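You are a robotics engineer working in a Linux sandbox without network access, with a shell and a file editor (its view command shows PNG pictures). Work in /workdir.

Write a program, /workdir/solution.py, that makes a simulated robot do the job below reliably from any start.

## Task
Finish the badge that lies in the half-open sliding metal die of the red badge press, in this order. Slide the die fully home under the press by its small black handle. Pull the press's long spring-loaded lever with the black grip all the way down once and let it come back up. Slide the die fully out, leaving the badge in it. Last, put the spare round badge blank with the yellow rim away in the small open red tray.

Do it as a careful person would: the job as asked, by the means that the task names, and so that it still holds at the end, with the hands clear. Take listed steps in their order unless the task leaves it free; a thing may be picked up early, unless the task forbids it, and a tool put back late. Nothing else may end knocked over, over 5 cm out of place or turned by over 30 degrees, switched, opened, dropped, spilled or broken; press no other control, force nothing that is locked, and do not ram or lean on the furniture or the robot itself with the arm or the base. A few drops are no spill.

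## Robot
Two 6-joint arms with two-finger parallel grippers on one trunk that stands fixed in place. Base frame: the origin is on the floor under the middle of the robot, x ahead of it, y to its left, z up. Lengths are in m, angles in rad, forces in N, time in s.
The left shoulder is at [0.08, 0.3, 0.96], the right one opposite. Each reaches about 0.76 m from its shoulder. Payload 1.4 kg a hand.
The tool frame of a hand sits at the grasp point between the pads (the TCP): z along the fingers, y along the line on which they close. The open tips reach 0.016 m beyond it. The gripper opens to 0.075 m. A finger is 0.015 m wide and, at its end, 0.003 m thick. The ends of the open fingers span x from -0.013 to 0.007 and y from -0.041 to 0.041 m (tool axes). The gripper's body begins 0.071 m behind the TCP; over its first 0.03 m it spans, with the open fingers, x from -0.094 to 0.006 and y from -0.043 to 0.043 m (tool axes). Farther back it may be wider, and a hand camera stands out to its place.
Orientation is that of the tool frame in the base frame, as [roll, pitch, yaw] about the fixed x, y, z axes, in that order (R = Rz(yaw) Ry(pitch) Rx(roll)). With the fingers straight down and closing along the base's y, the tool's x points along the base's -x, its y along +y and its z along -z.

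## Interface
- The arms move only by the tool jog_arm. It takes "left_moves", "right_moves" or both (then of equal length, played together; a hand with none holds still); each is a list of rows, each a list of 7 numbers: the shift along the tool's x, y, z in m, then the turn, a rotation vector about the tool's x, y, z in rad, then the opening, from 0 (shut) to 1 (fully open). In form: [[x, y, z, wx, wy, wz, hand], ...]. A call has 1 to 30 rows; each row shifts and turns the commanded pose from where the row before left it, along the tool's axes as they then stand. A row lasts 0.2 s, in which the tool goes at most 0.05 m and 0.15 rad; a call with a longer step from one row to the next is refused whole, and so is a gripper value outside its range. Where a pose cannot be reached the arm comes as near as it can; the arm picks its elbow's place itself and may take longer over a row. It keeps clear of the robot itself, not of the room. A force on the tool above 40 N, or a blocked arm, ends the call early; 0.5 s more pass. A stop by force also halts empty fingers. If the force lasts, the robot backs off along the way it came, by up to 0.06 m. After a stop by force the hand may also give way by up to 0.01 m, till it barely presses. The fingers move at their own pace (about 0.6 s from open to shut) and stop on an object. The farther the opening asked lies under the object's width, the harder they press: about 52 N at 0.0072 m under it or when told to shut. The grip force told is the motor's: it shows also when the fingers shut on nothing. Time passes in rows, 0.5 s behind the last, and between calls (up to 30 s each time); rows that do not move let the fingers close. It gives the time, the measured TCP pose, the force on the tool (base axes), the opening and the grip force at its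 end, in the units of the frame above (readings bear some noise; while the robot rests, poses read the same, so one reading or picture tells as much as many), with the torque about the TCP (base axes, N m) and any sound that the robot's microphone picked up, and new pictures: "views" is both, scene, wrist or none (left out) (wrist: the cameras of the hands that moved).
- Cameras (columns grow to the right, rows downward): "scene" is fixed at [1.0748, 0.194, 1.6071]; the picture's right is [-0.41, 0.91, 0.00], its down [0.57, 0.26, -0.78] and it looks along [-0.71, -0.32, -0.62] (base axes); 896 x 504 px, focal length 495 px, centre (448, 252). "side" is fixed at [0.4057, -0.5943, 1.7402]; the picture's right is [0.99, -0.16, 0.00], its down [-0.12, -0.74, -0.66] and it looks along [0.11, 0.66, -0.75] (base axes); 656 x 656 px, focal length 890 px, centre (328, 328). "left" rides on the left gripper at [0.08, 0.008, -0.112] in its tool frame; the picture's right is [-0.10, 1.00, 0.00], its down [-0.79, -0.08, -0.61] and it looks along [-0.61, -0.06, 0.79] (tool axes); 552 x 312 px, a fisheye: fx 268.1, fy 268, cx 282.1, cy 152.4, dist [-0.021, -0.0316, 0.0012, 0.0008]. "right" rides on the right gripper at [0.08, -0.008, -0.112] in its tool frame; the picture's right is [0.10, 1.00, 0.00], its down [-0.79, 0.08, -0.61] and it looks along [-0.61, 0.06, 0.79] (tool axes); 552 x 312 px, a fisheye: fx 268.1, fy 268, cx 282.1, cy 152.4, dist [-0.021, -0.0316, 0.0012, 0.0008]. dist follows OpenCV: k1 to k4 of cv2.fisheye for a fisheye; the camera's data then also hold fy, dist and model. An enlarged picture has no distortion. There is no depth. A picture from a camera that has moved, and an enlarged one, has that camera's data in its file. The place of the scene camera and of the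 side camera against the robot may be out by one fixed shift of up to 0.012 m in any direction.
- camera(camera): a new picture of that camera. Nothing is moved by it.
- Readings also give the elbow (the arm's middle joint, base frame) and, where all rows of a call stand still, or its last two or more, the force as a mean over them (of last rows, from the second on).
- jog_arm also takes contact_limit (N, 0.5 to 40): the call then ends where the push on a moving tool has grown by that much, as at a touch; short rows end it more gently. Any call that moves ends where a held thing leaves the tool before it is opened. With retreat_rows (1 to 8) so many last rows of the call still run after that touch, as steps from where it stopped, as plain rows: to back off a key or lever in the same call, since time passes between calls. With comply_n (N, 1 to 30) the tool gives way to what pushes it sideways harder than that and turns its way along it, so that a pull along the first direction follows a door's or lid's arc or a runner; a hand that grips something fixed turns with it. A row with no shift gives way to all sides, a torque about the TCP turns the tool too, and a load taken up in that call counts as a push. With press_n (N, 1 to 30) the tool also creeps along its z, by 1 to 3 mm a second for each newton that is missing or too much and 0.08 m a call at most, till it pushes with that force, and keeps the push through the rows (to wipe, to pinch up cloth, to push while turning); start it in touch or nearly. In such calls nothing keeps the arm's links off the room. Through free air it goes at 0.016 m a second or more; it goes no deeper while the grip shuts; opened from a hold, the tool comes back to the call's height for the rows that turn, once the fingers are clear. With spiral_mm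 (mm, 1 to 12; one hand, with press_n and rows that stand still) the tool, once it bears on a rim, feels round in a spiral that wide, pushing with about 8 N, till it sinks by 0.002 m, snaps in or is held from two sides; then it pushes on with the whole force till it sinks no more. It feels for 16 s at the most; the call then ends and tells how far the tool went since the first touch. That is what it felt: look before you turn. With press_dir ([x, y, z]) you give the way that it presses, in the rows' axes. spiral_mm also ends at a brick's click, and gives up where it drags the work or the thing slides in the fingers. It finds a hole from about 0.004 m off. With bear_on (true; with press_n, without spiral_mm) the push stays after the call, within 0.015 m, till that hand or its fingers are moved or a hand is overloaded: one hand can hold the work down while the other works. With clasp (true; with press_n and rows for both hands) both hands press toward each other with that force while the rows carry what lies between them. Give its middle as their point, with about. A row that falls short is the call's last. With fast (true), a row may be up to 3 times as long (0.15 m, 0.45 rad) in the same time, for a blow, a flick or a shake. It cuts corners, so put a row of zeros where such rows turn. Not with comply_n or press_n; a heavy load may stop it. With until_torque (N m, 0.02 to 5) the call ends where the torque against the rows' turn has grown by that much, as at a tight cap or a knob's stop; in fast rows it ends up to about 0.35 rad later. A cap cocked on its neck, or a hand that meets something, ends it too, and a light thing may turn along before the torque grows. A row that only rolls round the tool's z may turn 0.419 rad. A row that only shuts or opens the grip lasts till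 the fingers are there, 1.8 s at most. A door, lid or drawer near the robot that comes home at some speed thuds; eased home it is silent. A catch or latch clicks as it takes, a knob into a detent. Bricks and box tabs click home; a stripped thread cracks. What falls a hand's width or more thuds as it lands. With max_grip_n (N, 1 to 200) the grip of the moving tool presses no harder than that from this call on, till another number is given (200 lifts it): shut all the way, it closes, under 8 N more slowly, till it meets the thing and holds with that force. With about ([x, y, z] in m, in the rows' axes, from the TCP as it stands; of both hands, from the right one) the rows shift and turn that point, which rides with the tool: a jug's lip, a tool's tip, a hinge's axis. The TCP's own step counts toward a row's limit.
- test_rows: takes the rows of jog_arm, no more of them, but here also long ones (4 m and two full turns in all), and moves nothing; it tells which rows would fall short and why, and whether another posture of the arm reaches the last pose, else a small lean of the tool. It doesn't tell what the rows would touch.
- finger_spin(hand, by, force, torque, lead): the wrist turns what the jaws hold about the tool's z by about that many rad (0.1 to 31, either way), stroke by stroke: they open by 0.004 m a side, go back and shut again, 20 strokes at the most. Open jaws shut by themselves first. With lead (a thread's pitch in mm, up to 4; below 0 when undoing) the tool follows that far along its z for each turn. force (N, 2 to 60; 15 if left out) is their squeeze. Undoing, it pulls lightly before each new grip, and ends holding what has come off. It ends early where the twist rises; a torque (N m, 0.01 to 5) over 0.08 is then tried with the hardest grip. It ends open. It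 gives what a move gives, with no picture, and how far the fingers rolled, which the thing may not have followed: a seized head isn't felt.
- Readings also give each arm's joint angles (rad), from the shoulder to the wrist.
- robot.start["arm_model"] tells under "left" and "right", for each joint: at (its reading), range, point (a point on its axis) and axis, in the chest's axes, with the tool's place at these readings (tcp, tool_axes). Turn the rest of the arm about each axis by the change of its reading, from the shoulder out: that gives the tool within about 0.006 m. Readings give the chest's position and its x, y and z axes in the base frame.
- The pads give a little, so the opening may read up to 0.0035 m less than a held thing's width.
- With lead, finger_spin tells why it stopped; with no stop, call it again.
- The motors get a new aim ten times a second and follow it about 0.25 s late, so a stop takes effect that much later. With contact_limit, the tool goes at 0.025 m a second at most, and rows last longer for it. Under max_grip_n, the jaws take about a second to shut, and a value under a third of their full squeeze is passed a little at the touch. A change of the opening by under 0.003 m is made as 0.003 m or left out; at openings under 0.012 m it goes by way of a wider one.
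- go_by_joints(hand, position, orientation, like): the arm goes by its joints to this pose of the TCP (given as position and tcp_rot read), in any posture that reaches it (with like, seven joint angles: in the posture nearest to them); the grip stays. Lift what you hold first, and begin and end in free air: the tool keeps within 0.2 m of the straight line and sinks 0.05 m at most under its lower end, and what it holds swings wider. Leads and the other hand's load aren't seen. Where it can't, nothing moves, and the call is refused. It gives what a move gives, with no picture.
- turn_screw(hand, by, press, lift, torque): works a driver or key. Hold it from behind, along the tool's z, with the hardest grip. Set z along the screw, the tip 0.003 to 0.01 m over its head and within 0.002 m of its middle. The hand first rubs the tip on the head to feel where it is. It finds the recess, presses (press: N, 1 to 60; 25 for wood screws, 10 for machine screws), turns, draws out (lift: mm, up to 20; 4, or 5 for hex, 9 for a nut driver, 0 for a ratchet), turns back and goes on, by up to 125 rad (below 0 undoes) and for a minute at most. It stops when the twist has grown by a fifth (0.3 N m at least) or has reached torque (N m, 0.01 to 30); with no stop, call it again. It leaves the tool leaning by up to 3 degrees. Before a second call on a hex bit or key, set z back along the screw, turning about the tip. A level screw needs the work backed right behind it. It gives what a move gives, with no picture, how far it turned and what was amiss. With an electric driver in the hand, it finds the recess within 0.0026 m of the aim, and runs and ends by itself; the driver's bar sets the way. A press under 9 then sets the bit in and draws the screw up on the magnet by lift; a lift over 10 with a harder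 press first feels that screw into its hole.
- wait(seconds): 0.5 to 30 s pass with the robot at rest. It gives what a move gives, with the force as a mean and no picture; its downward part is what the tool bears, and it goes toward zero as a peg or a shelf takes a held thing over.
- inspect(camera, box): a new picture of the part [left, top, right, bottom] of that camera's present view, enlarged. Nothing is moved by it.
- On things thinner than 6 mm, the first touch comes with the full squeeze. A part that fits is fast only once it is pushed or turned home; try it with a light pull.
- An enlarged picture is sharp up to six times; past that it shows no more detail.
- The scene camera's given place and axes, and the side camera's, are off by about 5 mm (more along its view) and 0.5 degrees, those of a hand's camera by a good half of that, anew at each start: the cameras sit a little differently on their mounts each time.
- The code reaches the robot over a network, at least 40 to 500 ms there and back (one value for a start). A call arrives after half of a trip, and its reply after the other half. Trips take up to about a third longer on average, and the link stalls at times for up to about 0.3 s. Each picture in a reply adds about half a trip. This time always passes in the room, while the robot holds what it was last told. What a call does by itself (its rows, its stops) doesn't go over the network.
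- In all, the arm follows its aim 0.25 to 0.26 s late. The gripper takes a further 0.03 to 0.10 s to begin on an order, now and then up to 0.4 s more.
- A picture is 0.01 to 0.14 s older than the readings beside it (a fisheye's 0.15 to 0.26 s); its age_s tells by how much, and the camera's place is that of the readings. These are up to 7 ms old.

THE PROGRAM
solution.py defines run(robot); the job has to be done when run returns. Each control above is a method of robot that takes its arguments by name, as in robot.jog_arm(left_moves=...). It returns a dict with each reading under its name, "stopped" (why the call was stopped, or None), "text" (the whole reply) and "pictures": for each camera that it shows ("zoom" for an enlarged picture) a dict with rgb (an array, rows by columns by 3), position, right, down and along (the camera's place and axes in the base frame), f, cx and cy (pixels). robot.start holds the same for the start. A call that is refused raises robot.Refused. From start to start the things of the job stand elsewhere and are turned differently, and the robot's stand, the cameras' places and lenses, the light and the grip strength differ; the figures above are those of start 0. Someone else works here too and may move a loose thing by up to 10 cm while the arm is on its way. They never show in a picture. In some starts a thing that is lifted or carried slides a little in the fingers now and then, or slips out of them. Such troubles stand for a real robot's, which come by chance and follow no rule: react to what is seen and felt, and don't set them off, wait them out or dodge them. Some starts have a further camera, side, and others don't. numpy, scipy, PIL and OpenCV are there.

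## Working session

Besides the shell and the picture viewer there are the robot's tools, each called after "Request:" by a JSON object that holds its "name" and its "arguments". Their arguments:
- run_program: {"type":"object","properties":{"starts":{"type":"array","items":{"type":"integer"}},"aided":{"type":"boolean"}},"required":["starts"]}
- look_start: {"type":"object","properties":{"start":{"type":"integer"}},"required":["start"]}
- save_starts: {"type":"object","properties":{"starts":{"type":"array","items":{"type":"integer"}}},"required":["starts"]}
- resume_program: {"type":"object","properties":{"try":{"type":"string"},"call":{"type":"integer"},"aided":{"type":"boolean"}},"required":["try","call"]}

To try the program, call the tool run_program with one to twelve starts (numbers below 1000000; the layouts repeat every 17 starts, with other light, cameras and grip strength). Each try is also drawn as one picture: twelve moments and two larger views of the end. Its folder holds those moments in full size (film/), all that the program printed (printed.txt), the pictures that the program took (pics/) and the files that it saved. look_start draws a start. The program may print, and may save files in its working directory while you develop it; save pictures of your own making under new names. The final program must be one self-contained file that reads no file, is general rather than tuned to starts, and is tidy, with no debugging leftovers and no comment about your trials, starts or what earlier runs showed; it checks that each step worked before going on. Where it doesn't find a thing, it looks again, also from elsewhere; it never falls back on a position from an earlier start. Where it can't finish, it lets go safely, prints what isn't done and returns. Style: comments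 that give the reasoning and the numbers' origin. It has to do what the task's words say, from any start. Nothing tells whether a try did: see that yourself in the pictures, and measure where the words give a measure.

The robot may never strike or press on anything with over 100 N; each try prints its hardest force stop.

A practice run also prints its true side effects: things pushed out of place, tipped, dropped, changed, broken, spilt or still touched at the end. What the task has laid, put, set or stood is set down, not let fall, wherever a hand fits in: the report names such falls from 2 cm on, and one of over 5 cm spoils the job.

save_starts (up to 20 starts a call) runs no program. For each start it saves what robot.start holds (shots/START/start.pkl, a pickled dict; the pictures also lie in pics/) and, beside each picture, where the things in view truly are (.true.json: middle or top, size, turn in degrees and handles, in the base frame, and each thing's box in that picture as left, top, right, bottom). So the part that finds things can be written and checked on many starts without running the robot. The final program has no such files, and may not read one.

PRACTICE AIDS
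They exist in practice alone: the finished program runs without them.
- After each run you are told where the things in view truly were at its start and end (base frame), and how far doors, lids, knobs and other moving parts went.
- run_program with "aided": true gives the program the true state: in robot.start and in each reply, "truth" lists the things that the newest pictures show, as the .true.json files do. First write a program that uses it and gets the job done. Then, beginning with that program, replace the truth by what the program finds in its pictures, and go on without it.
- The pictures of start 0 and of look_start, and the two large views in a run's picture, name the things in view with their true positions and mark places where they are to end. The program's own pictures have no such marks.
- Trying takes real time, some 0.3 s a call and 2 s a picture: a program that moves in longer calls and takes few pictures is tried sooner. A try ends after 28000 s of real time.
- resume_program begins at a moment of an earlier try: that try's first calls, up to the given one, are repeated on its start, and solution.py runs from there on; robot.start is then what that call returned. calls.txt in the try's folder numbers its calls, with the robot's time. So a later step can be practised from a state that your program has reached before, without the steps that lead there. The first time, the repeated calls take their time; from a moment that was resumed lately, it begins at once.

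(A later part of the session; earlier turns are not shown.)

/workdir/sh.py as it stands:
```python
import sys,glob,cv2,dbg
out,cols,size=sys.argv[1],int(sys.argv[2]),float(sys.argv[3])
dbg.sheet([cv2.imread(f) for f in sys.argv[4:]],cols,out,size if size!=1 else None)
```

Request:
{"name": "run_program", "arguments": {"starts": [51,52,53,54,55,56]}}

```text
start 51: the program ran to its end; ended at 161 s after 104 calls; force stops 0; side effects: none; picture: runs/011_start51/film.png
truly, at the start (base frame, m): badge die middle [0.657, -0.176, 0.773], slid to 0.05 (shut 0.0, open 0.085); badge press lever middle [0.66, -0.179, 1.045], turned to -0.0 degrees (shut 0.0, open 60.0); badge blank middle [0.354, 0.036, 0.753], turned -168.0 degrees; badge tin middle [0.542, 0.03, 0.765], turned 110.0 degrees; badge blank middle [0.655, 0.344, 0.753], turned -45.0 degrees; badge blank middle [0.661, -0.18, 0.784], turned -45.0 degrees; press ram middle [0.697, -0.216, 0.828], slid to 0.0 (shut -0.001, open 0.022); half deck middle [0.718, 0.153, 0.756], turned -139.0 degrees; half deck middle [0.824, 0.259, 0.756], turned -131.0 degrees
truly, at the end (base frame, m): badge die middle [0.632, -0.151, 0.773], slid to 0.085 (shut 0.0, open 0.085); badge press lever middle [0.66, -0.179, 1.045], turned to -0.0 degrees (shut 0.0, open 60.0); badge blank middle [0.354, 0.033, 0.753], turned -155.0 degrees; badge tin middle [0.542, 0.03, 0.765], turned 110.0 degrees; badge blank middle [0.655, 0.344, 0.753], turned -45.0 degrees; badge blank middle [0.636, -0.156, 0.784], turned -45.0 degrees; press ram middle [0.697, -0.216, 0.828], slid to 0.0 (shut -0.001, open 0.022); half deck middle [0.718, 0.153, 0.756], turned -139.0 degrees; half deck middle [0.824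, 0.259, 0.756], turned -131.0 degrees
truly, parts that move: badge die slides from 0 (shut) to 85 (open) mm: 50 at the start, -0 to 85 on the way, 85 at the end; badge press lever turns from 0 (shut) to 60 (open) degrees: -0 at the start, -0 to 57.4 on the way, -0 at the end; press ram slides from -1 (shut) to 22 (open) mm: 0 at the start, 0 to 19.1 on the way, 0 at the end; card shuffler run button slides from 0 (shut) to 3 (open) mm: -0 at the start, -0 to -0 on the way, -0 at the end; shuffler drawer slides from 0 (shut) to 105 (open) mm: 0 at the start, 0 to 0 on the way, 0 at the end; card shuffler battery cover turns from 0 (shut) to 110 (open) degrees: -0 at the start, -0 to -0 on the way, -0 at the end; night drawer slides from 0 (shut) to 270 (open) mm: 0 at the start, 0 to 0 on the way, 0 at the end
5  ] -0.0 [-0.     -0.0001  0.      0.0002 -0.0013 -0.0001] [  1. 112.] sd [0.0016 0.0016 0.0017 0.0209 0.0203 0.0888]
low        t 116.2 tcp [ 0.6 -0.5 11.7] lag [-1.3  2.3  1.2] [ 0.2  0.3 -0. ] F [-0.9  3.1  1.4] w 0.0641 
touch      t 118.3 tcp [ 0.5 -0.6  6.8] lag [-1.4  2.2 10.1] [-0.2 -0.1 -0.1] F [-5.1  5.5  7.5] w 0.0638 
touch      t 119.6 tcp [ 0.6 -0.7  6.7] lag [-1.3  2.1 14. ] [ 0.1  0.1 -0.1] F [-5.1  6.3 10. ] w 0.0638 
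touch      t 121.0 tcp [ 0.4 -0.8  6.5] lag [-1.5  2.  17.8] [-0.1 -0.1 -0.1] F [-5.   5.8 12.7] w 0.0638 
touch      t 122.4 tcp [ 0.5 -1.   6.3] lag [-1.4  1.8 21.6] [ 0.2  0.1 -0.1] F [-5.9  6.6 14.6] w 0.0638 
closed     t 124.2 tcp [ 3.8 -5.1  6.3] lag [ 1.9 -2.3 21.6] [-0.8 -0.3 -0.2] F [-5.7  5.2 13.2] w 0.0423 
lifted     t 126.4 tcp [-2.6  2.6 40.5] lag [-2.6  2.6 -6.5] [0.6 0.6 0. ] F [ 0.3  0.6 -2.8] w 0.042 
  axes left cost 0.02 room 0.06 tilt 25.0 heading -31.0
carry      t 130.9 tcp [-56.5  33.4  67.3] lag [-1.  -0.1  2.8] [-0.3 -0.6 -0.3] F [-5.3  2.4 -0.1] w 0.042 
   cand 0.32 [0.54  0.068] [[0.0], [0.0]]
   cand 0.31 [ 0.632 -0.056] [[0.0], [0.0]]
   cand 0.96 [0.536 0.02 ] [[0.99, 0.66], [0.45, 0.42]]
found the tray [0.5335 0.0196 0.75  ] 110.21694037699808
  axes left cost 0.02 room 0.058 tilt 25.0 heading -32.0
carry      t 135.5 tcp [-53.7  35.8  67.5] lag [1.5 1.7 3. ] [-0.3 -0.6  0.2] F [-2.9  1.3  0.6] w 0.042 
   cand 0.32 [0.54  0.064] [[0.0], [0.0]]
   cand 0.3 [ 0.632 -0.056] [[0.0], [0.0]]
   cand 0.96 [0.536 0.02 ] [[0.97, 0.66], [0.44, 0.42]]
found the tray [0.5336 0.0197 0.75  ] 110.25380698163019
  axes left cost 0.02 room 0.058 tilt 25.0 heading -32.0
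carry      t 140.1 tcp [-53.7  35.7  67.5] lag [1.4 1.6 3. ] [-0.3 -0.6  0.2] F [-3.   1.7  0.3] w 0.042 
   cand 0.32 [0.54  0.064] [[0.0], [0.0]]
   cand 0.3 [ 0.632 -0.056] [[0.0], [0.0]]
   cand 0.96 [0.536 0.02 ] [[0.97, 0.66], [0.44, 0.42]]
found the tray [0.5337 0.0197 0.75  ] 110.25300924831662
  axes left cost 0.02 room 0.058 tilt 25.0 heading -32.0
carry      t 144.7 tcp [-53.9  35.7  67.5] lag [1.3 1.6 3. ] [-0.3 -0.6  0.2] F [-2.1  1.4 -0.2] w 0.042 
   cand 0.32 [0.54  0.064] [[0.0], [0.0]]
   cand 0.3 [ 0.632 -0.056] [[0.0], [0.0]]
   cand 0.96 [0.536 0.02 ] [[0.98, 0.66], [0.44, 0.42]]
found the tray [0.5337 0.0198 0.75  ] 110.18119443577683
Not done: put the blank in the tray (the hand's camera does not make out the tray)
down       t 152.2 tcp [ 1.5 -1.6  7.2] lag [ 3.3 -2.1 10.5] [-1.2 -1.   0.1] F [-2.6  3.   4.1] w 0.042

start 52: the program ran to its end; ended at 154 s after 104 calls; force stops 0; side effects: none; picture: runs/011_start52/film.png
truly, at the start (base frame, m): badge die middle [0.657, -0.106, 0.773], slid to 0.05 (shut 0.0, open 0.085); badge press lever middle [0.66, -0.108, 1.045], turned to -0.0 degrees (shut 0.0, open 60.0); badge blank middle [0.465, 0.059, 0.753], turned 150.0 degrees; badge tin middle [0.586, 0.105, 0.765], turned -79.0 degrees; badge blank middle [0.655, 0.334, 0.753], turned -45.0 degrees; badge blank middle [0.661, -0.11, 0.784], turned -45.0 degrees; press ram middle [0.697, -0.145, 0.828], slid to 0.0 (shut -0.001, open 0.022); half deck middle [0.719, 0.144, 0.756], turned -139.0 degrees; night drawer middle [0.589, 0.218, 0.489], slid to 0.0 (shut 0.0, open 0.27); half deck middle [0.825, 0.25, 0.756], turned -131.0 degrees
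truly, at the end (base frame, m): badge die middle [0.632, -0.081, 0.773], slid to 0.085 (shut 0.0, open 0.085); badge press lever middle [0.66, -0.108, 1.045], turned to -0.0 degrees (shut 0.0, open 60.0); badge blank middle [0.467, 0.059, 0.753], turned 146.0 degrees; badge tin middle [0.586, 0.105, 0.765], turned -79.0 degrees; badge blank middle [0.655, 0.334, 0.753], turned -45.0 degrees; badge blank middle [0.636, -0.085, 0.784], turned -45.0 degrees; press ram middle [0.697, -0.145, 0.828], slid to 0.0 (shut -0.001, open 0.022); half deck middle [0.719, 0.144, 0.756], turned -139.0 degrees; night drawer middle [0.589, 0.218, 0.489], slid to 0.0 (shut 0.0, open 0.27)
truly, parts that move: badge die slides from 0 (shut) to 85 (open) mm: 50 at the start, -0 to 85 on the way, 85 at the end; badge press lever turns from 0 (shut) to 60 (open) degrees: -0 at the start, -0 to 57.3 on the way, -0 at the end; press ram slides from -1 (shut) to 22 (open) mm: 0 at the start, 0 to 19.1 on the way, 0 at the end; night drawer slides from 0 (shut) to 270 (open) mm: 0 at the start, 0 to 0 on the way, 0 at the end; card shuffler run button slides from 0 (shut) to 3 (open) mm: -0 at the start, -0 to -0 on the way, -0 at the end; shuffler drawer slides from 0 (shut) to 105 (open) mm: 0 at the start, 0 to 0 on the way, 0 at the end; card shuffler battery cover turns from 0 (shut) to 110 (open) degrees: -0 at the start, -0 to -0 on the way, -0 at the end
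0.0001 -0.0019 -0.     -0.0057  0.0006] [  1. 112.] sd [0.0016 0.003  0.0023 0.0235 0.0229 0.0865]
above      t 110.4 tcp [-17.1   4.3  40.4] lag [-2.6 -0.6  0.3] [ 0.5 -0.1  0. ] F [-4.3  1.8  0.7] w 0.0639 
   cand 0.89 [0.464 0.06 ] [[1.0]]
  sight [0.4637 0.0599 0.75  ] -0.0 [ 0.0003 -0.0001 -0.0003 -0.002  -0.0066  0.0001] [  1. 112.] sd [0.0013 0.0018 0.0015 0.02   0.0203 0.0889]
low        t 112.4 tcp [ 0.7 -0.1 13.2] lag [-1.8 -0.7  1.5] [ 0.3 -0.2  0. ] F [-4.  1.  1.] w 0.0639 
touch      t 114.1 tcp [ 0.   0.6 -1.1] lag [-2.5 -0.   2.4] [ 0.4 -0.2  0.1] F [-4.3  1.7  1.6] w 0.0639 
touch      t 115.5 tcp [ 0.1  0.3 -2.5] lag [-2.4 -0.3  5. ] [ 0.3 -0.2  0.1] F [-5.8  3.2  3.5] w 0.0639 
touch      t 116.8 tcp [ 0.1  0.4 -2.7] lag [-2.4 -0.2  8.8] [ 0.3 -0.3  0.1] F [-5.3  1.2  4.3] w 0.0639 
closed     t 118.6 tcp [ 4.5 -1.8 -2.4] lag [ 2.  -2.4  9.1] [-0.1 -1.   0. ] F [-2.   0.2  2.5] w 0.0419 
lifted     t 120.5 tcp [-3.5  1.9 37.7] lag [-3.5  1.9 -9.3] [ 0.5  1.  -0.1] F [-1.   0.5 -2.4] w 0.0419 
  axes left cost 0.02 room 0.057 tilt 25.0 heading -23.0
carry      t 124.3 tcp [-61.6  25.   67. ] lag [-2.  -0.3  2.5] [ 0.1 -0.4  0.1] F [-3.1  1.4  1.1] w 0.0419 
   cand 0.45 [0.588 0.144] [[0.0], [0.0]]
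   cand 0.97 [0.572 0.092] [[1.0, 0.9], [0.53, 0.44]]
found the tray [0.5706 0.0919 0.75  ] 101.64103912138407
  axes left cost 0.02 room 0.057 tilt 25.0 heading -23.0
carry      t 128.8 tcp [-61.4  25.1  67. ] lag [-1.8 -0.2  2.5] [ 0.1 -0.4  0.2] F [-3.7  0.6 -0.1] w 0.0419 
   cand 0.45 [0.588 0.144] [[0.0], [0.0]]
   cand 0.97 [0.572 0.092] [[1.0, 0.92], [0.54, 0.44]]
found the tray [0.5707 0.0919 0.75  ] 101.61347245364313
  axes left cost 0.02 room 0.057 tilt 25.0 heading -23.0
carry      t 133.2 tcp [-61.5  25.1  67. ] lag [-1.9 -0.2  2.5] [ 0.1 -0.4  0.2] F [-2.9  1.2 -0.7] w 0.0419 
   cand 0.45 [0.588 0.144] [[0.0], [0.0]]
   cand 0.97 [0.572 0.092] [[1.0, 0.9], [0.54, 0.44]]
found the tray [0.5708 0.0919 0.75  ] 101.62302478578346
  axes left cost 0.02 room 0.057 tilt 25.0 heading -23.0
carry      t 137.7 tcp [-61.6  25.1  67. ] lag [-1.9 -0.2  2.5] [ 0.1 -0.4  0.2] F [-3.5  0.4 -0.1] w 0.0419 
   cand 0.45 [0.588 0.144] [[0.0], [0.0]]
   cand 0.97 [0.572 0.092] [[1.0, 0.92], [0.54, 0.44]]
found the tray [0.571  0.0919 0.75  ] 101.55882099661318
Not done: put the blank in the tray (the hand's camera does not make out the tray)
down       t 145.7 tcp [ 2.4 -1.1  3. ] lag [ 2.6 -1.6  8. ] [-0.4 -0.8  0.1] F [-2.4  0.4  2.6] w 0.0419

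start 53: the program ran to its end; ended at 150 s after 107 calls; force stops 0; side effects: none; picture: runs/011_start53/film.png
truly, at the start (base frame, m): badge die middle [0.622, -0.141, 0.773], slid to 0.05 (shut 0.0, open 0.085); badge press lever middle [0.624, -0.144, 1.045], turned to -0.0 degrees (shut 0.0, open 60.0); badge blank middle [0.327, 0.163, 0.753], turned 136.0 degrees; badge tin middle [0.502, -0.024, 0.765], turned 144.0 degrees; badge blank middle [0.555, 0.315, 0.753], turned -45.0 degrees; badge blank middle [0.626, -0.145, 0.784], turned -45.0 degrees; press ram middle [0.661, -0.18, 0.828], slid to 0.0 (shut -0.001, open 0.022); half deck middle [0.619, 0.124, 0.756], turned -139.0 degrees; half deck middle [0.725, 0.23, 0.756], turned -131.0 degrees; night drawer middle [0.553, 0.182, 0.489], slid to 0.0 (shut 0.0, open 0.27)
truly, at the end (base frame, m): badge die middle [0.597, -0.116, 0.773], slid to 0.085 (shut 0.0, open 0.085); badge press lever middle [0.624, -0.144, 1.045], turned to -0.0 degrees (shut 0.0, open 60.0); badge blank middle [0.324, 0.165, 0.753], turned 128.0 degrees; badge tin middle [0.497, -0.022, 0.765], turned 142.0 degrees; badge blank middle [0.555, 0.315, 0.753], turned -45.0 degrees; badge blank middle [0.601, -0.12, 0.784], turned -45.0 degrees; press ram middle [0.661, -0.18, 0.828], slid to 0.0 (shut -0.001, open 0.022); half deck middle [0.619, 0.124, 0.756], turned -139.0 degrees; half deck middle [0.725, 0.23, 0.756], turned -131.0 degrees
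truly, parts that move: badge die slides from 0 (shut) to 85 (open) mm: 50 at the start, -0 to 85 on the way, 85 at the end; badge press lever turns from 0 (shut) to 60 (open) degrees: -0 at the start, -0 to 57.3 on the way, -0 at the end; press ram slides from -1 (shut) to 22 (open) mm: 0 at the start, 0 to 19.1 on the way, 0 at the end; night drawer slides from 0 (shut) to 270 (open) mm: 0 at the start, 0 to 0 on the way, 0 at the end; card shuffler run button slides from 0 (shut) to 3 (open) mm: -0 at the start, -0 to -0 on the way, -0 at the end; shuffler drawer slides from 0 (shut) to 105 (open) mm: 0 at the start, 0 to 0 on the way, 0 at the end; card shuffler battery cover turns from 0 (shut) to 110 (open) degrees: -0 at the start, -0 to -0 on the way, -0 at the end
0277 0.0278 0.0889]
above      t 108.2 tcp [-10.1   4.7  43.1] lag [ 0.7 -0.9  2. ] [-0.2 -0.2 -0.2] F [-2.   1.5  2.7] w 0.064 
   cand 0.85 [0.328 0.164] [[1.0]]
  sight [0.3273 0.1636 0.75  ] -0.0 [ 0.0002  0.0003 -0.0001  0.005  -0.0017  0.0005] [  1. 112.] sd [0.0011 0.0013 0.0015 0.0223 0.0222 0.0896]
low        t 110.9 tcp [ 0.8  0.  11.6] lag [-1.8  0.5  0.6] [ 0.3 -0.1 -0.2] F [-2.7  0.7  0.9] w 0.064 
touch      t 112.6 tcp [ 2.   0.2 -0.8] lag [-0.6  0.7  1.9] [ 0.  -0.2  0.1] F [-1.   0.7  1.3] w 0.064 
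touch      t 113.8 tcp [ 2.3 -0.1 -1.3] lag [-0.3  0.4  5.4] [-0.  -0.5 -0. ] F [-2.7  1.   6.6] w 0.064 
closed     t 115.5 tcp [ 4.8 -0.5 -1.5] lag [2.2 0.  5.2] [ 0.1 -0.8  0. ] F [-2.6  0.5  4.1] w 0.0424 
lifted     t 117.4 tcp [-2.9  2.2 43.5] lag [-2.9  2.2 -3.5] [0.5 0.5 0.1] F [ 0.   0.5 -2.6] w 0.0424 
  axes left cost 0.05 room 0.041 tilt 25.0 heading -37.0
carry      t 122.4 tcp [-50.7  41.6  67.1] lag [0.8 2.4 2.6] [ 0.2 -0.2  0.7] F [-4.1  2.2  0.4] w 0.0424 
   cand 0.37 [ 0.476 -0.008] [[0.0], [0.0]]
   cand 0.36 [ 0.564 -0.056] [[0.0], [0.0]]
   cand 0.89 [ 0.5   -0.016] [[0.83, 0.42], [0.51, 0.24]]
found the tray [ 0.4989 -0.0179  0.75  ] 141.17833697495533
  axes left cost 0.05 room 0.043 tilt 25.0 heading -37.0
carry      t 126.3 tcp [-49.5  40.2  67.2] lag [2.1 1.1 2.7] [ 0.2 -0.2  0.7] F [-2.4  1.9  0.6] w 0.0424 
   cand 0.37 [ 0.476 -0.008] [[0.0], [0.0]]
   cand 0.35 [ 0.564 -0.056] [[0.0], [0.0]]
   cand 0.89 [ 0.5   -0.016] [[0.82, 0.42], [0.5, 0.24]]
found the tray [ 0.499  -0.0178  0.75  ] 141.1620858587443
  axes left cost 0.05 room 0.043 tilt 25.0 heading -37.0
carry      t 130.3 tcp [-49.6  40.4  67.2] lag [2.  1.2 2.7] [ 0.2 -0.2  0.7] F [-1.3 -1.1 -0.5] w 0.0424 
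   cand 0.37 [ 0.476 -0.008] [[0.0], [0.0]]
   cand 0.36 [ 0.564 -0.056] [[0.0], [0.0]]
   cand 0.89 [ 0.5   -0.016] [[0.82, 0.42], [0.5, 0.0]]
found the tray [ 0.4989 -0.0178  0.75  ] 141.09255548461536
  axes left cost 0.05 room 0.043 tilt 25.0 heading -37.0
carry      t 134.4 tcp [-49.5  40.4  67.2] lag [2.1 1.2 2.7] [ 0.2 -0.2  0.7] F [-0.1  0.4  1. ] w 0.0424 
   cand 0.37 [ 0.476 -0.008] [[0.0], [0.0]]
   cand 0.36 [ 0.564 -0.056] [[0.0], [0.0]]
   cand 0.89 [ 0.5   -0.016] [[0.82, 0.42], [0.5, 0.24]]
found the tray [ 0.4989 -0.0178  0.75  ] 141.09296883495404
Not done: put the blank in the tray (the hand's camera does not make out the tray)
down       t 142.3 tcp [ 0.3 -0.   1.6] lag [ 1.8 -1.   3.7] [-0.2 -0.5  0. ] F [-0.6 -1.4  2.5] w 0.0424

start 54: the program ran to its end; ended at 134 s after 105 calls; force stops 0; side effects: none; picture: runs/011_start54/film.png
truly, at the start (base frame, m): badge die middle [0.657, -0.106, 0.773], slid to 0.05 (shut 0.0, open 0.085); badge press lever middle [0.66, -0.108, 1.045], turned to -0.0 degrees (shut 0.0, open 60.0); badge blank middle [0.459, 0.247, 0.753], turned -157.0 degrees; badge tin middle [0.482, 0.011, 0.765], turned -22.0 degrees; badge blank middle [0.565, 0.425, 0.753], turned -45.0 degrees; half deck middle [0.629, 0.234, 0.756], turned -139.0 degrees; badge blank middle [0.661, -0.11, 0.784], turned -45.0 degrees; press ram middle [0.697, -0.145, 0.828], slid to 0.0 (shut -0.001, open 0.022); half deck middle [0.735, 0.34, 0.756], turned -131.0 degrees
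truly, at the end (base frame, m): badge die middle [0.632, -0.081, 0.773], slid to 0.085 (shut 0.0, open 0.085); badge press lever middle [0.66, -0.108, 1.045], turned to -0.0 degrees (shut 0.0, open 60.0); badge blank middle [0.455, 0.252, 0.753], turned 176.0 degrees; badge tin middle [0.482, 0.011, 0.765], turned -22.0 degrees; badge blank middle [0.565, 0.425, 0.753], turned -45.0 degrees; half deck middle [0.629, 0.234, 0.756], turned -139.0 degrees; badge blank middle [0.637, -0.085, 0.784], turned -45.0 degrees; press ram middle [0.697, -0.145, 0.828], slid to 0.0 (shut -0.001, open 0.022); half deck middle [0.735, 0.34, 0.756], turned -131.0 degrees
truly, parts that move: badge die slides from 0 (shut) to 85 (open) mm: 50 at the start, -0 to 85 on the way, 85 at the end; badge press lever turns from 0 (shut) to 60 (open) degrees: -0 at the start, -0 to 57.4 on the way, -0 at the end; press ram slides from -1 (shut) to 22 (open) mm: 0 at the start, 0 to 19.1 on the way, 0 at the end; card shuffler run button slides from 0 (shut) to 3 (open) mm: -0 at the start, -0 to -0 on the way, -0 at the end; shuffler drawer slides from 0 (shut) to 105 (open) mm: 0 at the start, 0 to 0 on the way, 0 at the end; card shuffler battery cover turns from 0 (shut) to 110 (open) degrees: -0 at the start, -0 to -0 on the way, -0 at the end
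088 ]
above      t 94.7 tcp [-15.2   3.2  43.1] lag [-3.   1.7  2.1] [-0.1  0.6 -0. ] F [-7.8  0.5  1. ] w 0.064 
   cand 0.74 [0.46  0.248] [[1.0]]
  sight [0.4627 0.2475 0.75  ] -0.0 [ 0.0002  0.0004  0.0003  0.006  -0.0037  0.0006] [  1. 112.] sd [0.0012 0.0016 0.0018 0.023  0.0236 0.0892]
low        t 96.2 tcp [ 0.1  0.4 12.2] lag [-2.9  2.1  2.2] [ 0.1  0.5 -0.1] F [-3.2  1.2  1.4] w 0.064 
touch      t 97.7 tcp [ 5.  -0.5  3.5] lag [2.  1.2 7.7] [-0.  -0.8 -0.1] F [-2.   0.9  3.6] w 0.064 
touch      t 98.9 tcp [ 5.  -0.5  3.4] lag [ 2.   1.2 11.6] [-0.1 -0.9 -0.1] F [-3.7  1.3  6.2] w 0.064 
touch      t 100.0 tcp [ 5.1 -0.4  3.3] lag [ 2.1  1.3 15.5] [ 0.  -0.7 -0.2] F [-6.7  1.   8.6] w 0.0639 
touch      t 101.2 tcp [ 5.2 -0.5  3.3] lag [ 2.2  1.2 19.5] [ 0.  -0.7 -0.2] F [-8.2  2.1  9.7] w 0.0639 
closed     t 102.8 tcp [ 6.8 -0.8  3.2] lag [ 3.8  0.9 19.4] [-0.  -0.7 -0.2] F [-5.3  1.1 10.5] w 0.0419 
lifted     t 104.7 tcp [-4.3  1.2 39.9] lag [-4.3  1.2 -7.1] [ 0.4  1.1 -0.1] F [ 1.3  0.7 -1.9] w 0.0419 
  axes left cost 0.02 room 0.051 tilt 20.0 heading -36.0
carry      t 109.7 tcp [-50.3  39.6  67.4] lag [1.3 2.3 2.9] [-0.  -0.2  0.6] F [-1.2  0.4 -0.5] w 0.0419 
   cand 0.56 [ 0.56  -0.052] [[0.0], [0.0]]
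   cand 0.98 [0.484 0.008] [[0.98, 0.61], [0.42, 0.47]]
found the tray [0.481  0.0098 0.75  ] 159.4483093261767
  axes left cost 0.02 room 0.051 tilt 20.0 heading -36.0
carry      t 112.9 tcp [-50.3  40.1  67.3] lag [1.3 2.7 2.8] [-0.  -0.2  0.6] F [-3.3  2.6 -0.7] w 0.0419 
   cand 0.56 [ 0.56  -0.052] [[0.0], [0.0]]
   cand 0.98 [0.484 0.008] [[0.98, 0.63], [0.43, 0.47]]
found the tray [0.4812 0.0099 0.75  ] 159.5412870705423
  axes left cost 0.02 room 0.051 tilt 20.0 heading -36.0
carry      t 116.2 tcp [-49.5  38.9  67.3] lag [2.1 1.6 2.8] [-0.1 -0.5  0.5] F [ 1.6 -0.2  1.2] w 0.0419 
   cand 0.54 [ 0.56  -0.052] [[0.0], [0.0]]
   cand 0.99 [0.484 0.008] [[0.97, 0.64], [0.44, 0.47]]
found the tray [0.4808 0.0098 0.75  ] 159.37829868189516
  axes left cost 0.02 room 0.051 tilt 20.0 heading -36.0
carry      t 119.5 tcp [-49.6  38.6  67.3] lag [1.9 1.2 2.8] [-0.1 -0.5  0.5] F [ 1.9 -0.2  1. ] w 0.0419 
   cand 0.54 [ 0.56  -0.052] [[0.0], [0.0]]
   cand 0.99 [0.484 0.008] [[0.97, 0.65], [0.42, 0.49]]
found the tray [0.481 0.01  0.75 ] 159.46827464615285
Not done: put the blank in the tray (the hand's camera does not make out the tray)
down       t 126.8 tcp [ 0.5 -0.5  3.9] lag [2.  1.1 7.3] [ 0.1 -1.1  0.1] F [-3.9 -0.5  3.1] w 0.0419

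start 55: the program ran to its end; ended at 155 s after 102 calls; force stops 0; side effects: none; picture: runs/011_start55/film.png
truly, at the start (base frame, m): badge die middle [0.586, -0.106, 0.773], slid to 0.05 (shut 0.0, open 0.085); badge press lever middle [0.589, -0.108, 1.045], turned to -0.0 degrees (shut 0.0, open 60.0); badge blank middle [0.392, 0.204, 0.753], turned 44.0 degrees; badge tin middle [0.532, 0.081, 0.765], turned -102.0 degrees; badge blank middle [0.523, 0.396, 0.753], turned -45.0 degrees; half deck middle [0.587, 0.205, 0.756], turned -139.0 degrees; press ram middle [0.626, -0.145, 0.828], slid to 0.0 (shut -0.001, open 0.022); badge blank middle [0.59, -0.11, 0.784], turned -45.0 degrees; half deck middle [0.693, 0.311, 0.756], turned -131.0 degrees; night drawer middle [0.518, 0.218, 0.489], slid to 0.0 (shut 0.0, open 0.27); nickel coin middle [0.804, 0.39, 0.755], turned -48.0 degrees
truly, at the end (base frame, m): badge die middle [0.562, -0.081, 0.773], slid to 0.085 (shut 0.0, open 0.085); badge press lever middle [0.589, -0.108, 1.045], turned to -0.0 degrees (shut 0.0, open 60.0); badge blank middle [0.388, 0.204, 0.753], turned 33.0 degrees; badge tin middle [0.532, 0.081, 0.765], turned -102.0 degrees; badge blank middle [0.523, 0.396, 0.753], turned -45.0 degrees; half deck middle [0.587, 0.205, 0.756], turned -139.0 degrees; press ram middle [0.626, -0.145, 0.828], slid to 0.0 (shut -0.001, open 0.022); badge blank middle [0.566, -0.085, 0.784], turned -45.0 degrees; half deck middle [0.693, 0.311, 0.756], turned -131.0 degrees; night drawer middle [0.518, 0.218, 0.489], slid to 0.0 (shut 0.0, open 0.27); nickel coin middle [0.804, 0.39, 0.755], turned -48.0 degrees
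truly, parts that move: badge die slides from 0 (shut) to 85 (open) mm: 50 at the start, -0 to 85 on the way, 85 at the end; badge press lever turns from 0 (shut) to 60 (open) degrees: -0 at the start, -0 to 57.2 on the way, -0 at the end; press ram slides from -1 (shut) to 22 (open) mm: 0 at the start, 0 to 19.1 on the way, 0 at the end; night drawer slides from 0 (shut) to 270 (open) mm: 0 at the start, 0 to 0 on the way, 0 at the end; card shuffler run button slides from 0 (shut) to 3 (open) mm: -0 at the start, -0 to -0 on the way, -0 at the end; shuffler drawer slides from 0 (shut) to 105 (open) mm: 0 at the start, 0 to 0 on the way, 0 at the end; card shuffler battery cover turns from 0 (shut) to 110 (open) degrees: -0 at the start, -0 to -0 on the way, -0 at the end; desert drawer slides from 0 (shut) to 270 (open) mm: 0 at the start, 0 to 0 on the way, 0 at the end
1.8] [-0.2  0.  -0.3] F [-0.9  1.4  2.3] w 0.064 
   cand 0.82 [0.392 0.204] [[1.0]]
  sight [0.3928 0.2029 0.75  ] -0.0 [ 0.0003  0.     -0.0007 -0.0042 -0.008   0.0003] [  1. 112.] sd [0.0016 0.0026 0.0025 0.0281 0.0282 0.0883]
above      t 111.1 tcp [-15.4   4.1  41.7] lag [-3.7  0.9  0.6] [-0.1  0.5 -0.3] F [-3.6  1.1  1. ] w 0.064 
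   cand 0.77 [0.392 0.204] [[1.0]]
  sight [0.3925 0.2027 0.75  ] 0.0 [-0.0002  0.     -0.0001 -0.0028  0.004  -0.0001] [  1. 112.] sd [0.0012 0.0016 0.0018 0.024  0.0241 0.0891]
low        t 113.2 tcp [ 1.3  0.2 12.8] lag [-2.4  1.1  1.5] [-0.2  0.1 -0.2] F [-1.5  1.5  1.3] w 0.064 
touch      t 115.0 tcp [ 1.5 -0.4  0.3] lag [-2.2  0.5  3.8] [-0.1 -0.  -0.2] F [-3.2  2.   3.4] w 0.064 
touch      t 116.4 tcp [ 1.5 -0.6  0.1] lag [-2.2  0.3  7.6] [-0.1 -0.2 -0.2] F [-4.7  2.8  6.8] w 0.064 
closed     t 118.2 tcp [ 3.2 -1.8 -0.1] lag [-0.5 -0.9  7.4] [-0.4 -0.2 -0.2] F [-4.1  1.4  6.8] w 0.042 
lifted     t 120.2 tcp [-3.7  0.6 41.2] lag [-3.7  0.6 -5.8] [0.  0.9 0.1] F [ 0.   0.2 -1.7] w 0.042 
  axes left cost 0.01 room 0.04 tilt 20.0 heading -26.0
carry      t 124.5 tcp [-57.1  31.2  67. ] lag [0.  3.  2.4] [-0.2 -0.6  0.6] F [-4.1  2.3 -0.3] w 0.042 
   cand 0.36 [0.584 0.04 ] [[0.0], [0.0]]
   cand 0.89 [0.52  0.084] [[0.91, 0.67], [0.3, 0.48]]
found the tray [0.5211 0.0839 0.75  ] 77.4551233528201
  axes left cost 0.01 room 0.042 tilt 20.0 heading -26.0
carry      t 129.4 tcp [-57.2  30.1  66.9] lag [-0.1  2.1  2.3] [-0.1 -0.3  0.4] F [-3.7  2.2 -0.7] w 0.042 
   cand 0.35 [0.584 0.044] [[0.0], [0.0]]
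   cand 0.89 [0.52  0.084] [[0.88, 0.67], [0.28, 0.48]]
found the tray [0.5216 0.0838 0.75  ] 77.52134384896662
  axes left cost 0.01 room 0.042 tilt 20.0 heading -26.0
carry      t 134.2 tcp [-57.1  29.6  67.1] lag [0.1 1.6 2.5] [-0.1 -0.4  0.4] F [-4.3  2.7  0.4] w 0.042 
   cand 0.34 [0.584 0.044] [[0.0], [0.0]]
   cand 0.89 [0.52  0.084] [[0.91, 0.67], [0.26, 0.5]]
found the tray [0.5212 0.0838 0.75  ] 77.56410206276438
  axes left cost 0.01 room 0.042 tilt 20.0 heading -26.0
carry      t 139.1 tcp [-56.7  29.7  67.1] lag [0.5 1.6 2.5] [-0.1 -0.4  0.4] F [-3.8  2.   0.1] w 0.042 
   cand 0.34 [0.584 0.044] [[0.0], [0.0]]
   cand 0.89 [0.52  0.084] [[0.88, 0.67], [0.28, 0.5]]
found the tray [0.5215 0.0838 0.75  ] 77.63286836824923
Not done: put the blank in the tray (the hand's camera does not make out the tray)
down       t 147.4 tcp [-0.7 -0.3  0.5] lag [ 0.2 -1.   3.3] [ 0.1 -0.1  0. ] F [-0.2  0.1  1.8] w 0.042

start 56: the program ran to its end; ended at 140 s after 103 calls; force stops 0; side effects: none; picture: runs/011_start56/film.png
truly, at the start (base frame, m): badge die middle [0.657, -0.176, 0.773], slid to 0.05 (shut 0.0, open 0.085); badge press lever middle [0.66, -0.179, 1.045], turned to -0.0 degrees (shut 0.0, open 60.0); badge blank middle [0.479, -0.052, 0.753], turned -124.0 degrees; badge tin middle [0.568, 0.128, 0.765], turned 73.0 degrees; badge blank middle [0.645, 0.274, 0.753], turned -45.0 degrees; badge blank middle [0.661, -0.18, 0.784], turned -45.0 degrees; press ram middle [0.697, -0.216, 0.828], slid to 0.0 (shut -0.001, open 0.022); half deck middle [0.709, 0.083, 0.756], turned -139.0 degrees; half deck middle [0.815, 0.19, 0.756], turned -131.0 degrees
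truly, at the end (base frame, m): badge die middle [0.632, -0.151, 0.773], slid to 0.085 (shut 0.0, open 0.085); badge press lever middle [0.66, -0.179, 1.045], turned to -0.0 degrees (shut 0.0, open 60.0); badge blank middle [0.485, -0.051, 0.753], turned -102.0 degrees; badge tin middle [0.568, 0.128, 0.765], turned 73.0 degrees; badge blank middle [0.645, 0.274, 0.753], turned -45.0 degrees; badge blank middle [0.637, -0.156, 0.784], turned -45.0 degrees; press ram middle [0.697, -0.216, 0.828], slid to 0.0 (shut -0.001, open 0.022); half deck middle [0.709, 0.083, 0.756], turned -139.0 degrees; half deck middle [0.815, 0.19, 0.756], turned -131.0 degrees
truly, parts that move: badge die slides from 0 (shut) to 85 (open) mm: 50 at the start, -0 to 85 on the way, 85 at the end; badge press lever turns from 0 (shut) to 60 (open) degrees: -0 at the start, -0 to 57.3 on the way, -0 at the end; press ram slides from -1 (shut) to 22 (open) mm: 0 at the start, 0 to 19.1 on the way, 0 at the end; card shuffler run button slides from 0 (shut) to 3 (open) mm: -0 at the start, -0 to -0 on the way, -0 at the end; shuffler drawer slides from 0 (shut) to 105 (open) mm: 0 at the start, 0 to 0 on the way, 0 at the end; card shuffler battery cover turns from 0 (shut) to 110 (open) degrees: -0 at the start, -0 to -0 on the way, -0 at the end; night drawer slides from 0 (shut) to 270 (open) mm: 0 at the start, 0 to 0 on the way, 0 at the end
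0.6  1. ] w 0.064 
   cand 0.69 [ 0.472 -0.064] [[1.0]]
  sight [ 0.4742 -0.0608  0.75  ] -0.0 [ 0.0003 -0.0001 -0.0019  0.0075 -0.0197  0.0012] [  1. 112.] sd [0.0022 0.0024 0.0024 0.0248 0.0257 0.0877]
above      t 100.3 tcp [-12.6  10.6  45.2] lag [-1.4  0.2  5.1] [-0.  -0.4  0.1] F [-3.9  3.7  1. ] w 0.064 
   cand 0.69 [ 0.472 -0.064] [[1.0]]
  sight [ 0.4731 -0.0625  0.75  ] 0.0 [-0.0001 -0.0004 -0.0007 -0.0034 -0.0027 -0.0005] [  1. 112.] sd [0.0016 0.0015 0.0016 0.0207 0.0218 0.089 ]
low        t 103.0 tcp [ 0.6 -0.2 12.2] lag [ 1.2 -0.7  4.8] [-0.1 -0.8  0. ] F [-4.3  4.   1. ] w 0.064 
touch      t 104.5 tcp [-1.   0.8  0.5] lag [-0.4  0.3  7.3] [-0.1 -0.3 -0.1] F [-4.8  5.   2.2] w 0.064 
touch      t 105.8 tcp [-1.1  0.7  0.2] lag [-0.5  0.2 11. ] [-0.3 -0.4 -0.1] F [-6.1  4.7  3.6] w 0.064 
closed     t 107.3 tcp [ 2.5 -1.9  0.1] lag [ 3.1 -2.4 10.9] [-0.6 -1.1  0.1] F [-1.6  0.8  2.3] w 0.042 
lifted     t 109.2 tcp [-1.7  2.3 35.3] lag [ -1.7   2.3 -11.7] [0.7 0.8 0. ] F [ 3.1 -2.7 -2. ] w 0.042 
  axes left cost 0.02 room 0.112 tilt 25.0 heading -20.0
carry      t 114.2 tcp [-63.6  22.4  59.3] lag [-2.6  0.4 -5.2] [ 0.6  0.7 -0.2] F [ 5.5 -2.4 -1. ] w 0.042 
   cand 0.31 [ 0.592 -0.072] [[0.0], [0.0]]
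   cand 0.99 [0.572 0.132] [[0.98, 0.83], [0.44, 0.36]]
found the tray [0.5675 0.1262 0.75  ] 73.5876622126909
  axes left cost 0.02 room 0.113 tilt 25.0 heading -20.0
carry      t 117.7 tcp [-63.7  21.6  58.4] lag [-2.7 -0.1 -6.1] [ 0.5  0.9 -0.4] F [ 5.  -1.9 -1. ] w 0.042 
   cand 0.31 [ 0.592 -0.072] [[0.0], [0.0]]
   cand 0.99 [0.572 0.132] [[0.98, 0.82], [0.44, 0.39]]
found the tray [0.5675 0.1265 0.75  ] 73.64306988396231
  axes left cost 0.02 room 0.114 tilt 25.0 heading -20.0
carry      t 121.1 tcp [-63.8  21.4  58.4] lag [-2.7 -0.4 -6.1] [ 0.5  0.9 -0.4] F [ 4.9 -1.9 -1.1] w 0.042 
   cand 0.31 [ 0.58  -0.072] [[0.0], [0.0]]
   cand 0.99 [0.572 0.132] [[0.98, 0.82], [0.43, 0.39]]
found the tray [0.5676 0.1264 0.75  ] 73.49139519393164
  axes left cost 0.02 room 0.113 tilt 25.0 heading -20.0
carry      t 124.5 tcp [-63.8  21.4  58.4] lag [-2.8 -0.3 -6.1] [ 0.5  0.9 -0.4] F [ 4.4 -1.6 -1.7] w 0.042 
   cand 0.31 [ 0.592 -0.072] [[0.0], [0.0]]
   cand 0.99 [0.572 0.132] [[0.98, 0.82], [0.43, 0.39]]
found the tray [0.5677 0.1265 0.75  ] 73.70661759704542
Not done: put the blank in the tray (the hand's camera does not make out the tray)
down       t 131.3 tcp [ 1.7 -2.   2. ] lag [ 3.  -0.6  9.2] [-0.8 -0.2 -0. ] F [0.5 0.  1.9] w 0.042
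```

```bash
cd /workdir && sed 's/np.float64//g' runs/011_start51/printed.txt | grep -n -A22 "found the tray" | head -24; grep -h mount runs/011_start5*/printed.txt | sed 's/np.float64//g'; ls runs/011_start51/fit*thing*; ls runs/011_start51/pics | grep left.png; python3 sh.py pics/m.png 3 1 runs/011_start51/fit_*thing.png $(ls runs/011_start51/pics/*left.png | tail -1) $(ls runs/011_start54/pics/*left.png | tail -1) $(ls runs/011_start56/pics/*left.png | tail -1)
```

```text
76:found the tray [0.5375 0.024  0.75  ] 109.81979336280676
77-   cand 0.8 [0.352 0.04 ] [[0.98, 1.0]]
78-found the blank [0.3527 0.0354 0.75  ] 0.04623091077436632
79-  axes left cost 0.03 room 0.055 tilt 25.0 heading -44.0
80-above      t 110.1 tcp [-39.7  39.5 125.1] lag [ 0.1  0.8 -1.1] [-0.1  0.7  0.3] F [ 2.6 -0.8  0.4] w 0.0641 
81-  mount left [-0.0007  0.001  -0.0015 -0.0007 -0.0003 -0.0002] ((0.5609756097560976), 46)
82-   cand 0.79 [0.36  0.032] [[1.0]]
83-  sight [0.3601 0.0258 0.75  ] 1.0 [ 0.0002 -0.0001  0.0043 -0.0346  0.0295 -0.0022] [  1. 112.] sd [0.0047 0.0045 0.0048 0.0319 0.0317 0.0798]
84-above      t 112.3 tcp [-22.2  22.5  68.4] lag [-2.   3.   1.1] [ 0.1  0.3 -0. ] F [-1.9  2.9  1.7] w 0.0641 
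85-  mount left [-0.0007  0.001  -0.0014 -0.0008 -0.0003 -0.0002] ((0.5609756097560976), 46)
86-   cand 0.8 [0.36  0.028] [[0.99]]
87-  sight [0.3596 0.0258 0.75  ] 0.0 [-0.0003  0.0002  0.0003 -0.0022  0.0091 -0.0001] [  0.99 111.  ] sd [0.0024 0.0024 0.0025 0.0249 0.0245 0.0868]
88-above      t 114.1 tcp [-12.9  13.5  41.6] lag [-1.9  2.8  1.5] [-0.   0.5 -0.2] F [-1.4  3.6  2. ] w 0.0641 
89-  mount left [-0.0007  0.001  -0.0014 -0.0006 -0.0004 -0.0003] ((0.5365853658536586), 44)
90-   cand 0.77 [0.36  0.024] [[1.0]]
91-  sight [0.3598 0.0256 0.75  ] -0.0 [-0.     -0.0001  0.      0.0002 -0.0013 -0.0001] [  1. 112.] sd [0.0016 0.0016 0.0017 0.0209 0.0203 0.0888]
92-low        t 116.2 tcp [ 0.6 -0.5 11.7] lag [-1.3  2.3  1.2] [ 0.2  0.3 -0. ] F [-0.9  3.1  1.4] w 0.0641 
93-touch      t 118.3 tcp [ 0.5 -0.6  6.8] lag [-1.4  2.2 10.1] [-0.2 -0.1 -0.1] F [-5.1  5.5  7.5] w 0.0638 
94-touch      t 119.6 tcp [ 0.6 -0.7  6.7] lag [-1.3  2.1 14. ] [ 0.1  0.1 -0.1] F [-5.1  6.3 10. ] w 0.0638 
95-touch      t 121.0 tcp [ 0.4 -0.8  6.5] lag [-1.5  2.  17.8] [-0.1 -0.1 -0.1] F [-5.   5.8 12.7] w 0.0638 
96-touch      t 122.4 tcp [ 0.5 -1.   6.3] lag [-1.4  1.8 21.6] [ 0.2  0.1 -0.1] F [-5.9  6.6 14.6] w 0.0638 
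97-closed     t 124.2 tcp [ 3.8 -5.1  6.3] lag [ 1.9 -2.3 21.6] [-0.8 -0.3 -0.2] F [-5.7  5.2 13.2] w 0.0423 
98-lifted     t 126.4 tcp [-2.6  2.6 40.5] lag [-2.6  2.6 -6.5] [0.6 0.6 0. ] F [ 0.3  0.6 -2.8] w 0.042 
--
  mount right [ 0.0025 -0.0002 -0.0011  0.0006  0.001  -0.0004] ((0.6585365853658537), 54)
  mount right [ 0.0019  0.0001  0.0003 -0.0001  0.001  -0.0001] ((0.5903614457831325), 49)
  mount right [ 0.002   0.0001  0.0001 -0.0002  0.001  -0.0001] ((0.5783132530120482), 48)
  mount right [ 0.0015  0.      0.0005  0.0005  0.0008 -0.0002] ((0.5180722891566265), 43)
  mount right [ 0.0011  0.0009  0.0002 -0.0008  0.0008 -0.0002] ((0.4457831325301205), 37)
  mount right [ 0.0026 -0.0002 -0.001   0.0006  0.0011 -0.0004] ((0.6097560975609756), 50)
  mount right [ 0.0024 -0.     -0.0006 -0.0001  0.0013 -0.0002] ((0.5609756097560976), 46)
  mount right [ 0.0026 -0.0001 -0.0011  0.0004  0.0012 -0.0004] ((0.6219512195121951), 51)
  mount right [ 0.0019  0.0001  0.0003 -0.0005  0.001   0.    ] ((0.5783132530120482), 48)
  mount right [ 0.0015 -0.0006  0.0002  0.001   0.0007 -0.0002] ((0.4878048780487805), 40)
  mount right [ 0.0014  0.0001  0.0005  0.0001  0.0007 -0.0002] ((0.4588235294117647), 39)
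  mount right [ 0.0018  0.0002  0.0004 -0.0007  0.001   0.    ] ((0.5060240963855421), 42)
  mount left [-0.0007  0.001  -0.0015 -0.0007 -0.0003 -0.0002] ((0.5609756097560976), 46)
  mount left [-0.0007  0.001  -0.0014 -0.0008 -0.0003 -0.0002] ((0.5609756097560976), 46)
  mount left [-0.0007  0.001  -0.0014 -0.0006 -0.0004 -0.0003] ((0.5365853658536586), 44)
  mount right [-0.0004  0.0021 -0.0002 -0.0011 -0.0002 -0.0009] ((0.875), 70)
  mount left [-0.0004  0.0039  0.0023 -0.0014  0.0003 -0.0019] ((0.7530864197530864), 61)
  mount right [ 0.0013  0.0001  0.0038  0.0004  0.0012 -0.0003] ((0.7), 56)
  mount right [ 0.0025  0.0001  0.0026 -0.      0.0014 -0.0002] ((0.7590361445783133), 63)
  mount left [-0.002   0.0015  0.0012 -0.0012 -0.0007 -0.0005] ((0.8888888888888888), 72)
  mount right [ 0.0023  0.0005  0.0004 -0.0001  0.001  -0.0005] ((0.8780487804878049), 72)
  mount left [ 0.0022  0.0004 -0.0013 -0.0003  0.0011  0.0001] ((0.8292682926829268), 68)
  mount right [ 0.0033  0.001  -0.0006 -0.0005  0.0011 -0.0007] ((0.8888888888888888), 72)
  mount left [-0.0021  0.0011 -0.     -0.0002 -0.0009 -0.0008] ((0.8414634146341463), 69)
  mount right [ 0.0038  0.004  -0.0013 -0.001   0.0014 -0.0024] ((0.8), 64)
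  mount left [ 0.0011  0.0013  0.0004 -0.0015  0.0005  0.0001] ((0.8024691358024691), 65)
runs/011_start51/fit_13_thing.png
runs/011_start51/fit_14_thing.png
runs/011_start51/fit_15_thing.png
000_left.png
082_left.png
085_left.png
087_left.png
100_left.png
105_left.png
110_left.png
115_left.png
```

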